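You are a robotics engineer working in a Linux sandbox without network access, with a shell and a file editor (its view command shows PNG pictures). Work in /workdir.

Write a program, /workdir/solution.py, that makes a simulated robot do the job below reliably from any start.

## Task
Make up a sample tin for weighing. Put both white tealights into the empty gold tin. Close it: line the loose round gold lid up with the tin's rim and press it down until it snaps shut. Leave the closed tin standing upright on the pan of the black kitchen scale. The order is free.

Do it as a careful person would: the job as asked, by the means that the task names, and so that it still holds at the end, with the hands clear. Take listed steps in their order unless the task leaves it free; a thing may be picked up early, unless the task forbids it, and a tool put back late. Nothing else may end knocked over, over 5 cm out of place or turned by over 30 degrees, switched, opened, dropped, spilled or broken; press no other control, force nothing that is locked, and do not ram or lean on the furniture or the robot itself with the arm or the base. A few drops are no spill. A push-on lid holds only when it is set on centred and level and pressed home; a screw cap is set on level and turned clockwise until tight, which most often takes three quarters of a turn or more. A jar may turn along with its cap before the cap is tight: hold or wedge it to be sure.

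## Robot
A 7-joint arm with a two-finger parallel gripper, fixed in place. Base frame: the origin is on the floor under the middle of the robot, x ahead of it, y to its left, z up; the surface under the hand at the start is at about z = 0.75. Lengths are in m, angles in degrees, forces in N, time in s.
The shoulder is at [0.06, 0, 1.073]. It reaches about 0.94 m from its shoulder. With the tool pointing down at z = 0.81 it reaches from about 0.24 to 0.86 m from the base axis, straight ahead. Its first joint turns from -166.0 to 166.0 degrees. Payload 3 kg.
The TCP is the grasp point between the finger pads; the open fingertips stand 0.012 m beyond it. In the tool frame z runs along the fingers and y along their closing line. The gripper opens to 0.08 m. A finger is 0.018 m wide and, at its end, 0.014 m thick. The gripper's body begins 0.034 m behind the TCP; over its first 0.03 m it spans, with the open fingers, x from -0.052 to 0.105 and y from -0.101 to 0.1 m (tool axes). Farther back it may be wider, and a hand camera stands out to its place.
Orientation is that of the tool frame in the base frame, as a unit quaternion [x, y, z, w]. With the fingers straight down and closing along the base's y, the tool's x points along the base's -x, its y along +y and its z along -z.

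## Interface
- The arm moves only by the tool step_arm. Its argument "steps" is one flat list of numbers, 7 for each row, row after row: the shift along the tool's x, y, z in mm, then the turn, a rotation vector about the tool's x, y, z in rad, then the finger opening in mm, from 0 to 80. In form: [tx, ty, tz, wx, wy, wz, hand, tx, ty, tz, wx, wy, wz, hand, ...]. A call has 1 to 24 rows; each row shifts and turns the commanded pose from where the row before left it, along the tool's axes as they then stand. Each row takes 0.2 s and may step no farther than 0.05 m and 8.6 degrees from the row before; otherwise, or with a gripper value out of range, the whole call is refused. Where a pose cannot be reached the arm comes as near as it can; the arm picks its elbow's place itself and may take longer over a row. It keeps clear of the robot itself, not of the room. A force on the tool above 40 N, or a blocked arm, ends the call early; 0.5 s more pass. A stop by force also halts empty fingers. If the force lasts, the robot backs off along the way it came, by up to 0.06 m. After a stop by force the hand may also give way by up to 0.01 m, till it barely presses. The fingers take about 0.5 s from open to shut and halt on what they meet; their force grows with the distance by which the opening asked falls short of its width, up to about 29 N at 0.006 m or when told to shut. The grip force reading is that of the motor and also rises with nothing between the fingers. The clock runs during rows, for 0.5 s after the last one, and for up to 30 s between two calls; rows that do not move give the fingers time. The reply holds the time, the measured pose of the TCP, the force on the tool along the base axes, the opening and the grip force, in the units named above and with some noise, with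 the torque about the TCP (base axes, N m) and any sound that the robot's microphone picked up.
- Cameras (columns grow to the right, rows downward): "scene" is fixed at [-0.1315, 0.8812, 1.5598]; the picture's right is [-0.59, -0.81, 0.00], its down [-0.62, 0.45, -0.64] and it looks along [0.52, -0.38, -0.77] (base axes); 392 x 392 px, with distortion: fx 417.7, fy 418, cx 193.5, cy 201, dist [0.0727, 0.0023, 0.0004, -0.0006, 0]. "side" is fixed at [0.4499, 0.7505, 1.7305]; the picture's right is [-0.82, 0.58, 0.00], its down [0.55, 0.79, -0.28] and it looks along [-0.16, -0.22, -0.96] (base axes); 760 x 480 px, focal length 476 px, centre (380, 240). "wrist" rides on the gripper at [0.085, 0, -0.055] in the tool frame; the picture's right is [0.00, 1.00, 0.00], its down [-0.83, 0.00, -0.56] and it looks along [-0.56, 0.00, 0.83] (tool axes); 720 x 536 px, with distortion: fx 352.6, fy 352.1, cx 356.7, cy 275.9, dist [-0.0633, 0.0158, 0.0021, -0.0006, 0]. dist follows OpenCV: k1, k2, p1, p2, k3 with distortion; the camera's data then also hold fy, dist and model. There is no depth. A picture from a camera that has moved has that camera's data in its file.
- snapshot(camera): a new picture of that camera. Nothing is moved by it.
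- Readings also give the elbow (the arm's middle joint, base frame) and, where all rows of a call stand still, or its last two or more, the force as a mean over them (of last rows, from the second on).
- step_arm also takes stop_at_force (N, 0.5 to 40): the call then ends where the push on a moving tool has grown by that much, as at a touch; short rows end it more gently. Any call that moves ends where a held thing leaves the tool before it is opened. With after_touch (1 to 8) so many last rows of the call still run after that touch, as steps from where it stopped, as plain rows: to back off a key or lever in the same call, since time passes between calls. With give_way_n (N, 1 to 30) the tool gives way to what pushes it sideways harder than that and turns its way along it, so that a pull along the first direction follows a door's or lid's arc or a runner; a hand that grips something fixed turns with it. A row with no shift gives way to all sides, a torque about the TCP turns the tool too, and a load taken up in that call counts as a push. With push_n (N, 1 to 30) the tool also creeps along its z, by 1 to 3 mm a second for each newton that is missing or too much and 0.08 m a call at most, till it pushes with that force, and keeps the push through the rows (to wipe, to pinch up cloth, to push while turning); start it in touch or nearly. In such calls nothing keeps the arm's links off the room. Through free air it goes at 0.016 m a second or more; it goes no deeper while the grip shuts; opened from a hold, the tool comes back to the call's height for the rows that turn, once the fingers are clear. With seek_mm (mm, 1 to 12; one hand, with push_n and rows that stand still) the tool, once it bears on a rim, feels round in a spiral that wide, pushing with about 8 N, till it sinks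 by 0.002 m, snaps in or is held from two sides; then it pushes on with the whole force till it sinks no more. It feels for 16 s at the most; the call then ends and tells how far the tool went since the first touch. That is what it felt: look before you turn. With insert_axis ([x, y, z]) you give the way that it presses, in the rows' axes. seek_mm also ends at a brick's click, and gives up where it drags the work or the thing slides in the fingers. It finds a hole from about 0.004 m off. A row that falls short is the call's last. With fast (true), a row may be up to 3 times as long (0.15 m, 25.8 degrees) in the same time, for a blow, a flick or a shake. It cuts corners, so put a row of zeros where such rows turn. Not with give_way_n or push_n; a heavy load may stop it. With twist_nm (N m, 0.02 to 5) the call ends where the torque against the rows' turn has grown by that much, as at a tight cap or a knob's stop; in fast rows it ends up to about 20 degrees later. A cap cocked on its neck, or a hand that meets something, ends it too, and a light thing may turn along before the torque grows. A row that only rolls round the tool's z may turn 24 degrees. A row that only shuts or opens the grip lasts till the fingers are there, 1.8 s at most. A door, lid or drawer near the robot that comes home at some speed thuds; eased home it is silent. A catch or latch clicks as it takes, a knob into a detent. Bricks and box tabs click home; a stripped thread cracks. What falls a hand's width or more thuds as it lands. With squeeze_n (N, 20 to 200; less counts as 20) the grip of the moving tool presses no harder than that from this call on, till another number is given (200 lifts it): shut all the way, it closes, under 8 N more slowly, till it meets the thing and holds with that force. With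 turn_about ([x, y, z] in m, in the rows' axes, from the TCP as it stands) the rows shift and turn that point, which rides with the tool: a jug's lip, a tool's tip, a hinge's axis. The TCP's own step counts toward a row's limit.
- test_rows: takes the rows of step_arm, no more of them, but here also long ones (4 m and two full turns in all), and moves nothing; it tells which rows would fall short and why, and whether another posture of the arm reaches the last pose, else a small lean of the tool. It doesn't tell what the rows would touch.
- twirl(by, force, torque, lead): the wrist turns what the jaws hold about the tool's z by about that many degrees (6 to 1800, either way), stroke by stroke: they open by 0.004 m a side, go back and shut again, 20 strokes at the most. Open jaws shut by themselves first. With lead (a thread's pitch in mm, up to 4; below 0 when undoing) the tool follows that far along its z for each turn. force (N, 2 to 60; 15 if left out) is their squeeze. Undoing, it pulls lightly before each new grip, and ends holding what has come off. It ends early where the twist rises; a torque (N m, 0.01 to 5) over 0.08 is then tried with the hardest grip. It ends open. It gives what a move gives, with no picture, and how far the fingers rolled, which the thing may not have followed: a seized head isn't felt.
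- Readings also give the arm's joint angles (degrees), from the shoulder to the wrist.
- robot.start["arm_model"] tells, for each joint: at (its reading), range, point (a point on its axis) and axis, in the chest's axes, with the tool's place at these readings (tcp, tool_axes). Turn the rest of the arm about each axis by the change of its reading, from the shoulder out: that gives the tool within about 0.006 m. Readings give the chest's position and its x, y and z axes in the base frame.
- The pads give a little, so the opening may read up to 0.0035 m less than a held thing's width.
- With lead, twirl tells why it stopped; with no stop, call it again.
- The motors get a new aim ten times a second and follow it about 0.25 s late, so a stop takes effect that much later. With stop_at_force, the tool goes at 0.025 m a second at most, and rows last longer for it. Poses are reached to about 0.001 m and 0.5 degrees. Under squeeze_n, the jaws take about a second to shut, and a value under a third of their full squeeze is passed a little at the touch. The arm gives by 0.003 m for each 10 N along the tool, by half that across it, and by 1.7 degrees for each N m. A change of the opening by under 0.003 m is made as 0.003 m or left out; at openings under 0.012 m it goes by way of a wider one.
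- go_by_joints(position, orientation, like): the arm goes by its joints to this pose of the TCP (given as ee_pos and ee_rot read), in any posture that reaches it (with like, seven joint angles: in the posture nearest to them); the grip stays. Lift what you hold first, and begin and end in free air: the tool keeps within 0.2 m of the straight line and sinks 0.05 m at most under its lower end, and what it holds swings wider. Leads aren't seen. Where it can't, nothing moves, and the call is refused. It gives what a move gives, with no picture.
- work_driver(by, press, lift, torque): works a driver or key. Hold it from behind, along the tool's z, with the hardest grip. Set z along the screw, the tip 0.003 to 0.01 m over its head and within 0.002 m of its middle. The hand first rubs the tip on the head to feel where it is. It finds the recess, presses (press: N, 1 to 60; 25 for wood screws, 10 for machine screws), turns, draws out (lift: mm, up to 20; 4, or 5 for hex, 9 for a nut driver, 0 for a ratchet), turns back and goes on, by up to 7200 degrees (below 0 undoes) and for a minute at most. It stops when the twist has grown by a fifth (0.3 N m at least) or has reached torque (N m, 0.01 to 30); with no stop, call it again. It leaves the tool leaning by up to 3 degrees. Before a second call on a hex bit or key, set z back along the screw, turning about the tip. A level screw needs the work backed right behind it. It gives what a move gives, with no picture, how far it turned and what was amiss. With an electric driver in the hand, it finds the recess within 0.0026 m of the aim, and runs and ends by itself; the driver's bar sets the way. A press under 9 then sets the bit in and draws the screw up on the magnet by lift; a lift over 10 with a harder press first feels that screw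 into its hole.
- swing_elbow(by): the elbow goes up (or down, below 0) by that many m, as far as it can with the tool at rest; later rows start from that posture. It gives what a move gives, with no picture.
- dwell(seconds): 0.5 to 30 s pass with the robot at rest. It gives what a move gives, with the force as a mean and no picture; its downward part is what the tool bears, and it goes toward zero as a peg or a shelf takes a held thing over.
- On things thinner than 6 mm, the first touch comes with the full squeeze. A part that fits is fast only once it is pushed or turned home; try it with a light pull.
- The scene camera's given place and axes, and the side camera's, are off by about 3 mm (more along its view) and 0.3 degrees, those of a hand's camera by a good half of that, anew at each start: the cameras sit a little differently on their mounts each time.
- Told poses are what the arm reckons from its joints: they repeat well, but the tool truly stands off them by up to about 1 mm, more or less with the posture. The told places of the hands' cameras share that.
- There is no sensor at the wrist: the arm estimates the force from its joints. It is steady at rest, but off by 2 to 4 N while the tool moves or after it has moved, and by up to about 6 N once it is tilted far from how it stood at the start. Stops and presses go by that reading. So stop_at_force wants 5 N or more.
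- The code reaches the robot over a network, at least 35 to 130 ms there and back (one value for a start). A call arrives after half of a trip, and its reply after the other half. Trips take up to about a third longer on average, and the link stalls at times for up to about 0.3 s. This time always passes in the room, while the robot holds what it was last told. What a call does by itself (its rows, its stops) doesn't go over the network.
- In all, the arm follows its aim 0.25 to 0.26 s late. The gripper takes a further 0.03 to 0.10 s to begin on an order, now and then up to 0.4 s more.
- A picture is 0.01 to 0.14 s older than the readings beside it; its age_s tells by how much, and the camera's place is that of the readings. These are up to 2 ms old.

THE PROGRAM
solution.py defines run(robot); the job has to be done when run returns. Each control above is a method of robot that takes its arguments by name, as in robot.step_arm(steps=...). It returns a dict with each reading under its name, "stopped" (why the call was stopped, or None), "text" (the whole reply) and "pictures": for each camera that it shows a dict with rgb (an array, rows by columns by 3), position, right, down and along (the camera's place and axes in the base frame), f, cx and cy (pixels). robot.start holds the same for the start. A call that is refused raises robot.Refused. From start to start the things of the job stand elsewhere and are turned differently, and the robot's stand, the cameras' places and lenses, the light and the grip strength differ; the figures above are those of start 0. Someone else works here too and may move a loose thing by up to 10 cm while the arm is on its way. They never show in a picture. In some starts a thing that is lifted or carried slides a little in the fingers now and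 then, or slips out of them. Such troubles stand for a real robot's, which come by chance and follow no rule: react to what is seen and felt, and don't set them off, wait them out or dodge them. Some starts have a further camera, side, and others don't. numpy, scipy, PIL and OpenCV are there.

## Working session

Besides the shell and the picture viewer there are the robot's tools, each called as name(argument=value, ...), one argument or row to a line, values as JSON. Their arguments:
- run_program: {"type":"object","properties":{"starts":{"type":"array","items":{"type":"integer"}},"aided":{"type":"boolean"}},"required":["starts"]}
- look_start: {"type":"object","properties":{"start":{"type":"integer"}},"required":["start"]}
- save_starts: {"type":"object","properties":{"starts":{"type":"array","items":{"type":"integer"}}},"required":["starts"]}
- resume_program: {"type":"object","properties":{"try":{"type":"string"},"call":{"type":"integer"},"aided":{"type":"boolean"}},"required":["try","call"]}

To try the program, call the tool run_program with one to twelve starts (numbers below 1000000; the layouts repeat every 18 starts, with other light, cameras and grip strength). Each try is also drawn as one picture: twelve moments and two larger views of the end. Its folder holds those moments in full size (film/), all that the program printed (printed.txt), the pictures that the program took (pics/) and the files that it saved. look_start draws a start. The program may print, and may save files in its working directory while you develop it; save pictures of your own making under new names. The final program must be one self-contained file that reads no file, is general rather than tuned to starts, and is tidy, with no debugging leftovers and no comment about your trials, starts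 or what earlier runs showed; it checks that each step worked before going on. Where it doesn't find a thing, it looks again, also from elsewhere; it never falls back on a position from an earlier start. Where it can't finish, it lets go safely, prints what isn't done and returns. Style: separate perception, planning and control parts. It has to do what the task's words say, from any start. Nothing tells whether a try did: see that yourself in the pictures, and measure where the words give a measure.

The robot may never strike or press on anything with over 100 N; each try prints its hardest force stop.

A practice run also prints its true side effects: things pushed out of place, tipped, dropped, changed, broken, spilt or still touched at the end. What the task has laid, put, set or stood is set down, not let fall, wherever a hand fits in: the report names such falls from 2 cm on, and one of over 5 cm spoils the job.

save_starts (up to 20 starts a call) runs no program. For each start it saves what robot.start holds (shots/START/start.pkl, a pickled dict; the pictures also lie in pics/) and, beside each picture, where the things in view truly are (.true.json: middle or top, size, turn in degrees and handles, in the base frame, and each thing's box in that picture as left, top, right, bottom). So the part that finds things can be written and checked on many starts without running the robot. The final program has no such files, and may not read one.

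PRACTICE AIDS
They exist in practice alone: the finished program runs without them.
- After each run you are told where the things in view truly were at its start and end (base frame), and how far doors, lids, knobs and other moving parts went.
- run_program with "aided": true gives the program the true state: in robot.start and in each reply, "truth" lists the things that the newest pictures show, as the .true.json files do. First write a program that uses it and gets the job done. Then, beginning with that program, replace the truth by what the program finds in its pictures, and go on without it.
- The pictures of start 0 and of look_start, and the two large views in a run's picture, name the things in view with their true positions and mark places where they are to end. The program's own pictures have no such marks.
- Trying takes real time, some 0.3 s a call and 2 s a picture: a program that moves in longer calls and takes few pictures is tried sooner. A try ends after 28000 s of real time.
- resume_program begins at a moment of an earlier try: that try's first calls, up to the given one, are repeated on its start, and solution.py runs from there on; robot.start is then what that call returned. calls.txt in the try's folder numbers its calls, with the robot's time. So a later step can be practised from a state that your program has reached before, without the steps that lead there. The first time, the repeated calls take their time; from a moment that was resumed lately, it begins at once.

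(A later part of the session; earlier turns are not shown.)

run_program(
  starts=[19,20,21,22,23,24,25,26,27,28,29,30],
  aided=true,
)

```text
start 19: the program ran to its end; ended at 115 s after 93 calls; force stops 0; side effects: none; picture: runs/014_start19/film.png
truly, at the start (base frame, m): tealight middle [0.42, 0.42, 0.758], turned 0.0 degrees; candle tin middle [0.28, 0.45, 0.773], turned 0.0 degrees; tealight middle [0.18, 0.57, 0.758], turned 0.0 degrees; kitchen scale pan top [0.4, 0.688, 0.768], turned 0.0 degrees; tin lid middle [0.15, 0.45, 0.755], turned 0.0 degrees; wooden wick holder middle [-0.005, 0.64, 0.751], turned 95.0 degrees; wooden wick holder middle [-0.035, 0.64, 0.751], turned 88.0 degrees; short candle wick middle [-0.095, 0.63, 0.756], turned 96.0 degrees; short candle wick middle [-0.12, 0.63, 0.756], turned 93.0 degrees; stirring stick middle [0.253, 0.81, 0.829], turned 0.0 degrees; fragrance bottle cap middle [0.062, 0.831, 0.805], turned 2.0 degrees; fragrance bottle cap middle [0.0, 0.825, 0.805], turned -10.0 degrees; short candle wick middle [-0.146, 0.63, 0.756], turned 90.0 degrees; fragrance bottle cap middle [0.124, 0.849, 0.805], turned 14.0 degrees; stirrer pot middle [0.23, 0.81, 0.79], turned 0.0 degrees; fragrance bottle middle [0.062, 0.831, 0.779], turned 2.0 degrees
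truly, at the end (base frame, m): tealight middle [0.406, 0.684, 0.78], turned -66.0 degrees; candle tin middle [0.404, 0.691, 0.791], turned 1.0 degrees; tealight middle [0.401, 0.694, 0.797], turned 20.0 degrees; kitchen scale pan top [0.4, 0.688, 0.768], turned 0.0 degrees; tin lid middle [0.404, 0.691, 0.812], turned 92.0 degrees; kitchen scale middle [0.4, 0.67, 0.759], turned 0.0 degrees; kitchen scale tare button middle [0.455, 0.584, 0.769], slid to -0.0 (shut 0.0, open 0.002); stirring stick middle [0.253, 0.81, 0.829], turned 0.0 degrees; stirrer pot middle [0.23, 0.81, 0.79], turned 0.0 degrees; wax pellet tub middle [0.33, 0.93, 0.803], turned 0.0 degrees; fragrance bottle cap middle [0.124, 0.849, 0.805], turned 14.0 degrees; fragrance bottle middle [0.124, 0.849, 0.779], turned 14.0 degrees; dial middle [0.5, 0.95, 0.798], turned to 0.0 degrees (shut 0.0, open 355.0); kitchen timer middle [0.5, 0.95, 0.767], turned 0.0 degrees; melter power switch middle [0.724, 0.757, 0.81], turned to 90.0 degrees (shut 0.0, open 90.0); wax tap middle [0.788, 0.735, 0.964], turned to 0.0 degrees (shut 0.0, open 90.0)
truly, parts that move: kitchen scale tare button slides from 0 (shut) to 2 (open) mm: -0 at the start, -0 to -0 on the way, -0 at the end; dial turns from 0 (shut) to 355 (open) degrees: 0 at the start, 0 to 0 on the way, 0 at the end; melter power switch turns from 0 (shut) to 90 (open) degrees: 90 at the start, 90 to 90 on the way, 90 at the end; wax tap turns from 0 (shut) to 90 (open) degrees: 0 at the start, 0 to 0 on the way, 0 at the end
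Done: the closed tin stands on the scale with both tealights in it.

start 20: the program ran to its end; ended at 111 s after 94 calls; force stops 0; side effects: none; picture: runs/014_start20/film.png
truly, at the start (base frame, m): tealight middle [0.32, 0.42, 0.758], turned 0.0 degrees; candle tin middle [0.18, 0.45, 0.773], turned 0.0 degrees; tealight middle [0.08, 0.57, 0.758], turned 0.0 degrees; kitchen scale pan top [0.3, 0.688, 0.768], turned 0.0 degrees; tin lid middle [0.05, 0.45, 0.755], turned 0.0 degrees; wooden wick holder middle [-0.105, 0.64, 0.751], turned 95.0 degrees; wooden wick holder middle [-0.135, 0.64, 0.751], turned 88.0 degrees; short candle wick middle [-0.195, 0.63, 0.756], turned 96.0 degrees; short candle wick middle [-0.22, 0.63, 0.756], turned 93.0 degrees; short candle wick middle [-0.246, 0.63, 0.756], turned 90.0 degrees; fragrance bottle cap middle [-0.1, 0.825, 0.805], turned -10.0 degrees; fragrance bottle cap middle [-0.038, 0.831, 0.805], turned 2.0 degrees; stirring stick middle [0.153, 0.81, 0.829], turned 0.0 degrees
truly, at the end (base frame, m): tealight middle [0.305, 0.691, 0.797], turned -62.0 degrees; candle tin middle [0.301, 0.691, 0.791], turned -3.0 degrees; tealight middle [0.308, 0.688, 0.78], turned 15.0 degrees; kitchen scale pan top [0.3, 0.688, 0.768], turned 0.0 degrees; tin lid middle [0.301, 0.691, 0.812], turned 85.0 degrees; kitchen scale middle [0.3, 0.67, 0.759], turned 0.0 degrees; kitchen scale tare button middle [0.355, 0.584, 0.769], slid to -0.0 (shut 0.0, open 0.002); stirring stick middle [0.153, 0.81, 0.829], turned 0.0 degrees; stirrer pot middle [0.13, 0.81, 0.79], turned 0.0 degrees; wax pellet tub middle [0.23, 0.93, 0.803], turned 0.0 degrees; fragrance bottle cap middle [0.024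, 0.849, 0.805], turned 14.0 degrees; dial middle [0.4, 0.95, 0.798], turned to 0.0 degrees (shut 0.0, open 355.0); fragrance bottle middle [0.024, 0.849, 0.779], turned 14.0 degrees; melter power switch middle [0.624, 0.757, 0.81], turned to 90.0 degrees (shut 0.0, open 90.0); kitchen timer middle [0.4, 0.95, 0.767], turned 0.0 degrees; fragrance bottle cap middle [-0.038, 0.831, 0.805], turned 2.0 degrees
truly, parts that move: kitchen scale tare button slides from 0 (shut) to 2 (open) mm: -0 at the start, -0 to -0 on the way, -0 at the end; dial turns from 0 (shut) to 355 (open) degrees: 0 at the start, 0 to 0 on the way, 0 at the end; melter power switch turns from 0 (shut) to 90 (open) degrees: 90 at the start, 90 to 90 on the way, 90 at the end
Done: the closed tin stands on the scale with both tealights in it.

start 21: the program ran to its end; ended at 112 s after 92 calls; force stops 0; side effects: none; picture: runs/014_start21/film.png
truly, at the start (base frame, m): tealight middle [0.27, 0.47, 0.758], turned 0.0 degrees; candle tin middle [0.13, 0.5, 0.773], turned 0.0 degrees; tealight middle [0.03, 0.62, 0.758], turned 0.0 degrees; kitchen scale pan top [0.25, 0.738, 0.768], turned 0.0 degrees; tin lid middle [0.0, 0.5, 0.755], turned 0.0 degrees
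truly, at the end (base frame, m): tealight middle [0.252, 0.747, 0.797], turned -44.0 degrees; candle tin middle [0.254, 0.74, 0.791], turned -7.0 degrees; tealight middle [0.255, 0.742, 0.78], turned -45.0 degrees; kitchen scale pan top [0.25, 0.738, 0.768], turned 0.0 degrees; tin lid middle [0.254, 0.74, 0.812], turned 85.0 degrees; kitchen scale tare button middle [0.305, 0.634, 0.769], slid to -0.0 (shut 0.0, open 0.002); kitchen scale middle [0.25, 0.72, 0.759], turned 0.0 degrees; stirring stick middle [0.103, 0.86, 0.829], turned 0.0 degrees; stirrer pot middle [0.08, 0.86, 0.79], turned 0.0 degrees; wax pellet tub middle [0.18, 0.98, 0.803], turned 0.0 degrees; fragrance bottle cap middle [-0.026, 0.899, 0.805], turned 14.0 degrees; dial middle [0.35, 1.0, 0.798], turned to 0.0 degrees (shut 0.0, open 355.0); melter power switch middle [0.574, 0.807, 0.81], turned to 90.0 degrees (shut 0.0, open 90.0); fragrance bottle middle [-0.026, 0.899, 0.779], turned 14.0 degrees; kitchen timer middle [0.35, 1.0, 0.767], turned 0.0 degrees; wax tap middle [0.638, 0.785, 0.964], turned to 0.0 degrees (shut 0.0, open 90.0)
truly, parts that move: kitchen scale tare button slides from 0 (shut) to 2 (open) mm: -0 at the start, -0 to -0 on the way, -0 at the end; dial turns from 0 (shut) to 355 (open) degrees: 0 at the start, 0 to 0 on the way, 0 at the end; melter power switch turns from 0 (shut) to 90 (open) degrees: 90 at the start, 90 to 90 on the way, 90 at the end; wax tap turns from 0 (shut) to 90 (open) degrees: 0 at the start, 0 to 0 on the way, 0 at the end
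Done: the closed tin stands on the scale with both tealights in it.

start 22: the program ran to its end; ended at 115 s after 92 calls; force stops 0; side effects: none; picture: runs/014_start22/film.png
truly, at the start (base frame, m): tealight middle [0.32, 0.42, 0.758], turned 0.0 degrees; candle tin middle [0.18, 0.45, 0.773], turned 0.0 degrees; tealight middle [0.08, 0.57, 0.758], turned 0.0 degrees; kitchen scale pan top [0.3, 0.688, 0.768], turned 0.0 degrees; tin lid middle [0.05, 0.45, 0.755], turned 0.0 degrees; kitchen scale tare button middle [0.355, 0.584, 0.769], slid to -0.0 (shut 0.0, open 0.002); wooden wick holder middle [-0.105, 0.64, 0.751], turned 95.0 degrees; kitchen scale middle [0.3, 0.67, 0.759], turned 0.0 degrees; wooden wick holder middle [-0.135, 0.64, 0.751], turned 88.0 degrees
truly, at the end (base frame, m): tealight middle [0.301, 0.688, 0.797], turned -62.0 degrees; candle tin middle [0.301, 0.69, 0.791], turned -4.0 degrees; tealight middle [0.3, 0.689, 0.78], turned 9.0 degrees; kitchen scale pan top [0.3, 0.688, 0.768], turned 0.0 degrees; tin lid middle [0.301, 0.69, 0.812], turned 86.0 degrees; kitchen scale tare button middle [0.355, 0.584, 0.769], slid to -0.0 (shut 0.0, open 0.002); kitchen scale middle [0.3, 0.67, 0.759], turned 0.0 degrees; stirring stick middle [0.153, 0.81, 0.829], turned 0.0 degrees; stirrer pot middle [0.13, 0.81, 0.79], turned 0.0 degrees; wax pellet tub middle [0.23, 0.93, 0.803], turned 0.0 degrees; fragrance bottle cap middle [0.024, 0.849, 0.805], turned 14.0 degrees; dial middle [0.4, 0.95, 0.798], turned to 0.0 degrees (shut 0.0, open 355.0); fragrance bottle middle [0.024, 0.849, 0.779], turned 14.0 degrees; melter power switch middle [0.624, 0.757, 0.81], turned to 90.0 degrees (shut 0.0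, open 90.0); kitchen timer middle [0.4, 0.95, 0.767], turned 0.0 degrees; fragrance bottle cap middle [-0.038, 0.831, 0.805], turned 2.0 degrees
truly, parts that move: kitchen scale tare button slides from 0 (shut) to 2 (open) mm: -0 at the start, -0 to -0 on the way, -0 at the end; dial turns from 0 (shut) to 355 (open) degrees: 0 at the start, 0 to 0 on the way, 0 at the end; melter power switch turns from 0 (shut) to 90 (open) degrees: 90 at the start, 90 to 90 on the way, 90 at the end
Done: the closed tin stands on the scale with both tealights in it.

start 23: the program ran to its end; ended at 116 s after 89 calls; force stops 0; side effects: none; picture: runs/014_start23/film.png
truly, at the start (base frame, m): tealight middle [0.27, 0.42, 0.758], turned 0.0 degrees; candle tin middle [0.13, 0.45, 0.773], turned 0.0 degrees; tealight middle [0.03, 0.57, 0.758], turned 0.0 degrees; kitchen scale pan top [0.25, 0.688, 0.768], turned 0.0 degrees; tin lid middle [0.0, 0.45, 0.755], turned 0.0 degrees; kitchen scale tare button middle [0.305, 0.584, 0.769], slid to -0.0 (shut 0.0, open 0.002); kitchen scale middle [0.25, 0.67, 0.759], turned 0.0 degrees; stirring stick middle [0.103, 0.81, 0.829], turned 0.0 degrees; stirrer pot middle [0.08, 0.81, 0.79], turned 0.0 degrees; wooden wick holder middle [-0.155, 0.64, 0.751], turned 95.0 degrees; fragrance bottle cap middle [-0.026, 0.849, 0.805], turned 14.0 degrees; wooden wick holder middle [-0.185, 0.64, 0.751], turned 88.0 degrees; fragrance bottle cap middle [-0.088, 0.831, 0.805], turned 2.0 degrees; fragrance bottle middle [-0.026, 0.849, 0.779], turned 14.0 degrees; fragrance bottle middle [-0.088, 0.831, 0.779], turned 2.0 degrees; short candle wick middle [-0.245, 0.63, 0.756], turned 96.0 degrees
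truly, at the end (base frame, m): tealight middle [0.246, 0.687, 0.797], turned -47.0 degrees; candle tin middle [0.249, 0.691, 0.791], turned -8.0 degrees; tealight middle [0.245, 0.695, 0.78], turned -50.0 degrees; kitchen scale pan top [0.25, 0.688, 0.768], turned 0.0 degrees; tin lid middle [0.249, 0.691, 0.812], turned 81.0 degrees; kitchen scale tare button middle [0.305, 0.584, 0.769], slid to -0.0 (shut 0.0, open 0.002); kitchen scale middle [0.25, 0.67, 0.759], turned 0.0 degrees; stirring stick middle [0.103, 0.81, 0.829], turned 0.0 degrees; stirrer pot middle [0.08, 0.81, 0.79], turned 0.0 degrees; wax pellet tub middle [0.18, 0.93, 0.803], turned 0.0 degrees; fragrance bottle cap middle [-0.026, 0.849, 0.805], turned 14.0 degrees; dial middle [0.35, 0.95, 0.798], turned to 0.0 degrees (shut 0.0, open 355.0); melter power switch middle [0.574, 0.757, 0.81], turned to 90.0 degrees (shut 0.0, open 90.0); fragrance bottle middle [-0.026, 0.849, 0.779], turned 14.0 degrees; kitchen timer middle [0.35, 0.95, 0.767], turned 0.0 degrees; fragrance bottle cap middle [-0.088, 0.831, 0.805], turned 2.0 degrees
truly, parts that move: kitchen scale tare button slides from 0 (shut) to 2 (open) mm: -0 at the start, -0 to -0 on the way, -0 at the end; dial turns from 0 (shut) to 355 (open) degrees: 0 at the start, 0 to 0 on the way, 0 at the end; melter power switch turns from 0 (shut) to 90 (open) degrees: 90 at the start, 90 to 90 on the way, 90 at the end
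Done: the closed tin stands on the scale with both tealights in it.

start 24: the program ran to its end; ended at 112 s after 93 calls; force stops 0; side effects: none; picture: runs/014_start24/film.png
truly, at the start (base frame, m): tealight middle [0.27, 0.47, 0.758], turned 0.0 degrees; candle tin middle [0.13, 0.5, 0.773], turned 0.0 degrees; tealight middle [0.03, 0.62, 0.758], turned 0.0 degrees; kitchen scale pan top [0.25, 0.738, 0.768], turned 0.0 degrees; kitchen scale tare button middle [0.305, 0.634, 0.769], slid to -0.0 (shut 0.0, open 0.002); kitchen scale middle [0.25, 0.72, 0.759], turned 0.0 degrees
truly, at the end (base frame, m): tealight middle [0.248, 0.737, 0.797], turned -49.0 degrees; candle tin middle [0.249, 0.74, 0.791], turned -6.0 degrees; tealight middle [0.249, 0.738, 0.78], turned -43.0 degrees; kitchen scale pan top [0.25, 0.738, 0.768], turned 0.0 degrees; tin lid middle [0.249, 0.74, 0.812], turned 91.0 degrees; kitchen scale tare button middle [0.305, 0.634, 0.769], slid to -0.0 (shut 0.0, open 0.002); kitchen scale middle [0.25, 0.72, 0.759], turned 0.0 degrees; stirring stick middle [0.103, 0.86, 0.829], turned 0.0 degrees; stirrer pot middle [0.08, 0.86, 0.79], turned 0.0 degrees; wax pellet tub middle [0.18, 0.98, 0.803], turned 0.0 degrees; fragrance bottle cap middle [-0.026, 0.899, 0.805], turned 14.0 degrees; dial middle [0.35, 1.0, 0.798], turned to 0.0 degrees (shut 0.0, open 355.0); fragrance bottle middle [-0.026, 0.899, 0.779], turned 14.0 degrees; melter power switch middle [0.574, 0.807, 0.81], turned to 90.0 degrees (shut 0.0, open 90.0); kitchen timer middle [0.35, 1.0, 0.767], turned 0.0 degrees; fragrance bottle cap middle [-0.088, 0.881, 0.805], turned 2.0 degrees
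truly, parts that move: kitchen scale tare button slides from 0 (shut) to 2 (open) mm: -0 at the start, -0 to -0 on the way, -0 at the end; dial turns from 0 (shut) to 355 (open) degrees: 0 at the start, 0 to 0 on the way, 0 at the end; melter power switch turns from 0 (shut) to 90 (open) degrees: 90 at the start, 90 to 90 on the way, 90 at the end
Done: the closed tin stands on the scale with both tealights in it.

start 25: the program ran to its end; ended at 119 s after 98 calls; force stops 0; side effects: none; picture: runs/014_start25/film.png
truly, at the start (base frame, m): tealight middle [0.32, 0.52, 0.758], turned 0.0 degrees; candle tin middle [0.18, 0.55, 0.773], turned 0.0 degrees; tealight middle [0.08, 0.67, 0.758], turned 0.0 degrees; kitchen scale pan top [0.3, 0.788, 0.768], turned 0.0 degrees; tin lid middle [0.05, 0.55, 0.755], turned 0.0 degrees; short candle wick middle [-0.195, 0.73, 0.756], turned 96.0 degrees; wooden wick holder middle [-0.105, 0.74, 0.751], turned 95.0 degrees; wooden wick holder middle [-0.135, 0.74, 0.751], turned 88.0 degrees; short candle wick middle [-0.22, 0.73, 0.756], turned 93.0 degrees; short candle wick middle [-0.246, 0.73, 0.756], turned 90.0 degrees
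truly, at the end (base frame, m): tealight middle [0.299, 0.789, 0.797], turned 10.0 degrees; candle tin middle [0.3, 0.788, 0.791], turned -12.0 degrees; tealight middle [0.306, 0.784, 0.78], turned -14.0 degrees; kitchen scale pan top [0.3, 0.788, 0.768], turned 0.0 degrees; tin lid middle [0.3, 0.788, 0.812], turned 101.0 degrees; kitchen scale tare button middle [0.355, 0.684, 0.769], slid to -0.0 (shut 0.0, open 0.002); kitchen scale middle [0.3, 0.77, 0.759], turned 0.0 degrees; stirring stick middle [0.153, 0.91, 0.829], turned 0.0 degrees; stirrer pot middle [0.13, 0.91, 0.79], turned 0.0 degrees; wax pellet tub middle [0.23, 1.03, 0.803], turned 0.0 degrees; fragrance bottle cap middle [0.024, 0.949, 0.805], turned 14.0 degrees; dial middle [0.4, 1.05, 0.798], turned to 0.0 degrees (shut 0.0, open 355.0); fragrance bottle middle [0.024, 0.949, 0.779], turned 14.0 degrees; melter power switch middle [0.624, 0.857, 0.81], turned to 90.0 degrees (shut 0.0, open 90.0); kitchen timer middle [0.4, 1.05, 0.767], turned 0.0 degrees; fragrance bottle cap middle [-0.038, 0.931, 0.805], turned 2.0 degrees
truly, parts that move: kitchen scale tare button slides from 0 (shut) to 2 (open) mm: -0 at the start, -0 to -0 on the way, -0 at the end; dial turns from 0 (shut) to 355 (open) degrees: 0 at the start, 0 to 0 on the way, 0 at the end; melter power switch turns from 0 (shut) to 90 (open) degrees: 90 at the start, 90 to 90 on the way, 90 at the end
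Done: the closed tin stands on the scale with both tealights in it.

start 26: the program ran to its end; ended at 117 s after 102 calls; force stops 0; side effects: none; picture: runs/014_start26/film.png
truly, at the start (base frame, m): tealight middle [0.37, 0.42, 0.758], turned 0.0 degrees; candle tin middle [0.23, 0.45, 0.773], turned 0.0 degrees; tealight middle [0.13, 0.57, 0.758], turned 0.0 degrees; kitchen scale pan top [0.35, 0.688, 0.768], turned 0.0 degrees; tin lid middle [0.1, 0.45, 0.755], turned 0.0 degrees; short candle wick middle [-0.145, 0.63, 0.756], turned 96.0 degrees; short candle wick middle [-0.17, 0.63, 0.756], turned 93.0 degrees; wooden wick holder middle [-0.085, 0.64, 0.751], turned 88.0 degrees; wooden wick holder middle [-0.055, 0.64, 0.751], turned 95.0 degrees; short candle wick middle [-0.196, 0.63, 0.756], turned 90.0 degrees; wooden gift tag middle [-0.195, 0.76, 0.751], turned 3.0 degrees; fragrance bottle cap middle [-0.05, 0.825, 0.805], turned -10.0 degrees
truly, at the end (base frame, m): tealight middle [0.353, 0.69, 0.78], turned -60.0 degrees; candle tin middle [0.351, 0.689, 0.791], turned -1.0 degrees; tealight middle [0.345, 0.686, 0.797], turned 49.0 degrees; kitchen scale pan top [0.35, 0.688, 0.768], turned 0.0 degrees; tin lid middle [0.351, 0.689, 0.812], turned 72.0 degrees; kitchen scale middle [0.35, 0.67, 0.759], turned 0.0 degrees; kitchen scale tare button middle [0.405, 0.584, 0.769], slid to -0.0 (shut 0.0, open 0.002); stirring stick middle [0.203, 0.81, 0.829], turned 0.0 degrees; stirrer pot middle [0.18, 0.81, 0.79], turned 0.0 degrees; wax pellet tub middle [0.28, 0.93, 0.803], turned 0.0 degrees; fragrance bottle cap middle [0.074, 0.849, 0.805], turned 14.0 degrees; fragrance bottle middle [0.074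, 0.849, 0.779], turned 14.0 degrees; dial middle [0.45, 0.95, 0.798], turned to 0.0 degrees (shut 0.0, open 355.0); kitchen timer middle [0.45, 0.95, 0.767], turned 0.0 degrees; fragrance bottle cap middle [0.012, 0.831, 0.805], turned 2.0 degrees; fragrance bottle middle [0.012, 0.831, 0.779], turned 2.0 degrees
truly, parts that move: kitchen scale tare button slides from 0 (shut) to 2 (open) mm: -0 at the start, -0 to -0 on the way, -0 at the end; dial turns from 0 (shut) to 355 (open) degrees: 0 at the start, 0 to 0 on the way, 0 at the end; melter power switch turns from 0 (shut) to 90 (open) degrees: 90 at the start, 90 to 90 on the way, 90 at the end
Trying again: the tealight is no longer where it was.
Done: the closed tin stands on the scale with both tealights in it.

start 27: the program ran to its end; ended at 109 s after 91 calls; force stops 0; side effects: none; picture: runs/014_start27/film.png
truly, at the start (base frame, m): tealight middle [0.488, 0.177, 0.758], turned -45.0 degrees; candle tin middle [0.41, 0.297, 0.773], turned -45.0 degrees; tealight middle [0.424, 0.453, 0.758], turned -45.0 degrees; kitchen scale pan top [0.663, 0.38, 0.768], turned -45.0 degrees; kitchen scale tare button middle [0.629, 0.268, 0.769], slid to -0.0 (shut 0.0, open 0.002)
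truly, at the end (base frame, m): tealight middle [0.663, 0.384, 0.797], turned -96.0 degrees; candle tin middle [0.663, 0.38, 0.791], turned -54.0 degrees; tealight middle [0.659, 0.375, 0.78], turned -103.0 degrees; kitchen scale pan top [0.663, 0.38, 0.768], turned -45.0 degrees; tin lid middle [0.663, 0.38, 0.812], turned 37.0 degrees; kitchen scale tare button middle [0.629, 0.268, 0.769], slid to -0.0 (shut 0.0, open 0.002); kitchen scale middle [0.651, 0.368, 0.759], turned -45.0 degrees; stirring stick middle [0.645, 0.571, 0.829], turned -45.0 degrees; stirrer pot middle [0.629, 0.587, 0.79], turned -45.0 degrees; wax pellet tub middle [0.785, 0.601, 0.803], turned -45.0 degrees; fragrance bottle cap middle [0.582, 0.689, 0.805], turned -31.0 degrees; dial middle [0.919, 0.495, 0.798], turned to 0.0 degrees (shut 0.0, open 355.0); melter power switch middle [0.941, 0.2, 0.81], turned to 90.0 degrees (shut 0.0, open 90.0); fragrance bottle middle [0.582, 0.689, 0.779], turned -31.0 degrees; kitchen timer middle [0.919, 0.495, 0.767], turned -45.0 degrees; fragrance bottle middle [0.525, 0.721, 0.779], turned -43.0 degrees
truly, parts that move: kitchen scale tare button slides from 0 (shut) to 2 (open) mm: -0 at the start, -0 to -0 on the way, -0 at the end; melter power switch turns from 0 (shut) to 90 (open) degrees: 90 at the start, 90 to 90 on the way, 90 at the end; dial turns from 0 (shut) to 355 (open) degrees: 0 at the start, 0 to 0 on the way, 0 at the end
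Done: the closed tin stands on the scale with both tealights in it.

start 28: the program ran to its end; ended at 132 s after 115 calls; force stops 0; side effects: none; picture: runs/014_start28/film.png
truly, at the start (base frame, m): tealight middle [0.37, 0.52, 0.758], turned 0.0 degrees; candle tin middle [0.23, 0.55, 0.773], turned 0.0 degrees; tealight middle [0.13, 0.67, 0.758], turned 0.0 degrees; kitchen scale pan top [0.35, 0.788, 0.768], turned 0.0 degrees
truly, at the end (base frame, m): tealight middle [0.352, 0.792, 0.797], turned -64.0 degrees; candle tin middle [0.351, 0.791, 0.791], turned -2.0 degrees; tealight middle [0.355, 0.791, 0.78], turned -20.0 degrees; kitchen scale pan top [0.35, 0.788, 0.768], turned 0.0 degrees; tin lid middle [0.351, 0.791, 0.812], turned 90.0 degrees; kitchen scale tare button middle [0.405, 0.684, 0.769], slid to -0.0 (shut 0.0, open 0.002); kitchen scale middle [0.35, 0.77, 0.759], turned 0.0 degrees; stirring stick middle [0.203, 0.91, 0.829], turned 0.0 degrees; stirrer pot middle [0.18, 0.91, 0.79], turned 0.0 degrees; wax pellet tub middle [0.28, 1.03, 0.803], turned 0.0 degrees; fragrance bottle cap middle [0.074, 0.949, 0.805], turned 14.0 degrees; dial middle [0.45, 1.05, 0.798], turned to 0.0 degrees (shut 0.0, open 355.0); fragrance bottle middle [0.074, 0.949, 0.779], turned 14.0 degrees; melter power switch middle [0.674, 0.857, 0.81], turned to 90.0 degrees (shut 0.0, open 90.0); kitchen timer middle [0.45, 1.05, 0.767], turned 0.0 degrees; fragrance bottle cap middle [0.012, 0.931, 0.805], turned 2.0 degrees
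truly, parts that move: kitchen scale tare button slides from 0 (shut) to 2 (open) mm: -0 at the start, -0 to -0 on the way, -0 at the end; dial turns from 0 (shut) to 355 (open) degrees: 0 at the start, 0 to 0 on the way, 0 at the end; melter power switch turns from 0 (shut) to 90 (open) degrees: 90 at the start, 90 to 90 on the way, 90 at the end
Trying again: the fingers missed the tealight.
Done: the closed tin stands on the scale with both tealights in it.

start 29: the program ran to its end; ended at 115 s after 96 calls; force stops 0; side effects: none; picture: runs/014_start29/film.png
truly, at the start (base frame, m): tealight middle [0.523, 0.212, 0.758], turned -45.0 degrees; candle tin middle [0.445, 0.333, 0.773], turned -45.0 degrees; tealight middle [0.459, 0.488, 0.758], turned -45.0 degrees; kitchen scale pan top [0.698, 0.416, 0.768], turned -45.0 degrees; tin lid middle [0.353, 0.424, 0.755], turned -45.0 degrees; wooden wick holder middle [0.378, 0.668, 0.751], turned 50.0 degrees; wooden wick holder middle [0.357, 0.69, 0.751], turned 43.0 degrees; short candle wick middle [0.307, 0.724, 0.756], turned 51.0 degrees; short candle wick middle [0.289, 0.742, 0.756], turned 48.0 degrees; short candle wick middle [0.271, 0.761, 0.756], turned 45.0 degrees; stirring stick middle [0.68, 0.607, 0.829], turned -45.0 degrees; fragrance bottle cap middle [0.56, 0.756, 0.805], turned -43.0 degrees
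truly, at the end (base frame, m): tealight middle [0.698, 0.415, 0.797], turned -97.0 degrees; candle tin middle [0.702, 0.418, 0.791], turned -53.0 degrees; tealight middle [0.7, 0.417, 0.78], turned -93.0 degrees; kitchen scale pan top [0.698, 0.416, 0.768], turned -45.0 degrees; tin lid middle [0.702, 0.418, 0.812], turned 11.0 degrees; kitchen scale tare button middle [0.664, 0.304, 0.769], slid to -0.0 (shut 0.0, open 0.002); kitchen scale middle [0.686, 0.403, 0.759], turned -45.0 degrees; stirring stick middle [0.68, 0.607, 0.829], turned -45.0 degrees; stirrer pot middle [0.664, 0.623, 0.79], turned -45.0 degrees; wax pellet tub middle [0.82, 0.637, 0.803], turned -45.0 degrees; fragrance bottle cap middle [0.617, 0.725, 0.805], turned -31.0 degrees; dial middle [0.954, 0.531, 0.798], turned to 0.0 degrees (shut 0.0, open 355.0); melter power switch middle [0.977, 0.236, 0.81], turned to 90.0 degrees (shut 0.0, open 90.0); fragrance bottle middle [0.617, 0.725, 0.779], turned -31.0 degrees; kitchen timer middle [0.954, 0.531, 0.767], turned -45.0 degrees; fragrance bottle cap middle [0.56, 0.756, 0.805], turned -43.0 degrees
truly, parts that move: kitchen scale tare button slides from 0 (shut) to 2 (open) mm: -0 at the start, -0 to -0 on the way, -0 at the end; dial turns from 0 (shut) to 355 (open) degrees: 0 at the start, 0 to 0 on the way, 0 at the end; melter power switch turns from 0 (shut) to 90 (open) degrees: 90 at the start, 90 to 90 on the way, 90 at the end
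Done: the closed tin stands on the scale with both tealights in it.

start 30: the program ran to its end; ended at 120 s after 98 calls; force stops 0; side effects: none; picture: runs/014_start30/film.png
truly, at the start (base frame, m): tealight middle [0.27, 0.42, 0.758], turned 0.0 degrees; candle tin middle [0.13, 0.45, 0.773], turned 0.0 degrees; tealight middle [0.03, 0.57, 0.758], turned 0.0 degrees; kitchen scale pan top [0.25, 0.688, 0.768], turned 0.0 degrees; kitchen scale tare button middle [0.305, 0.584, 0.769], slid to -0.0 (shut 0.0, open 0.002); kitchen scale middle [0.25, 0.67, 0.759], turned 0.0 degrees; wax tap middle [0.638, 0.735, 0.964], turned to 0.0 degrees (shut 0.0, open 90.0)
truly, at the end (base frame, m): tealight middle [0.254, 0.687, 0.797], turned 10.0 degrees; candle tin middle [0.25, 0.69, 0.791], turned -6.0 degrees; tealight middle [0.252, 0.69, 0.78], turned -17.0 degrees; kitchen scale pan top [0.25, 0.688, 0.768], turned 0.0 degrees; tin lid middle [0.25, 0.69, 0.812], turned 23.0 degrees; kitchen scale tare button middle [0.305, 0.584, 0.769], slid to -0.0 (shut 0.0, open 0.002); kitchen scale middle [0.25, 0.67, 0.759], turned 0.0 degrees; stirring stick middle [0.103, 0.81, 0.829], turned 0.0 degrees; stirrer pot middle [0.08, 0.81, 0.79], turned 0.0 degrees; wax pellet tub middle [0.18, 0.93, 0.803], turned 0.0 degrees; fragrance bottle cap middle [-0.026, 0.849, 0.805], turned 14.0 degrees; dial middle [0.35, 0.95, 0.798], turned to 0.0 degrees (shut 0.0, open 355.0); fragrance bottle middle [-0.026, 0.849, 0.779], turned 14.0 degrees; melter power switch middle [0.574, 0.757, 0.81], turned to 90.0 degrees (shut 0.0, open 90.0); kitchen timer middle [0.35, 0.95, 0.767], turned 0.0 degrees; fragrance bottle cap middle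 [-0.088, 0.831, 0.805], turned 2.0 degrees
truly, parts that move: kitchen scale tare button slides from 0 (shut) to 2 (open) mm: -0 at the start, -0 to -0 on the way, -0 at the end; wax tap turns from 0 (shut) to 90 (open) degrees: 0 at the start, 0 to 0 on the way, 0 at the end; dial turns from 0 (shut) to 355 (open) degrees: 0 at the start, 0 to 0 on the way, 0 at the end; melter power switch turns from 0 (shut) to 90 (open) degrees: 90 at the start, 90 to 90 on the way, 90 at the end
Done: the closed tin stands on the scale with both tealights in it.
```

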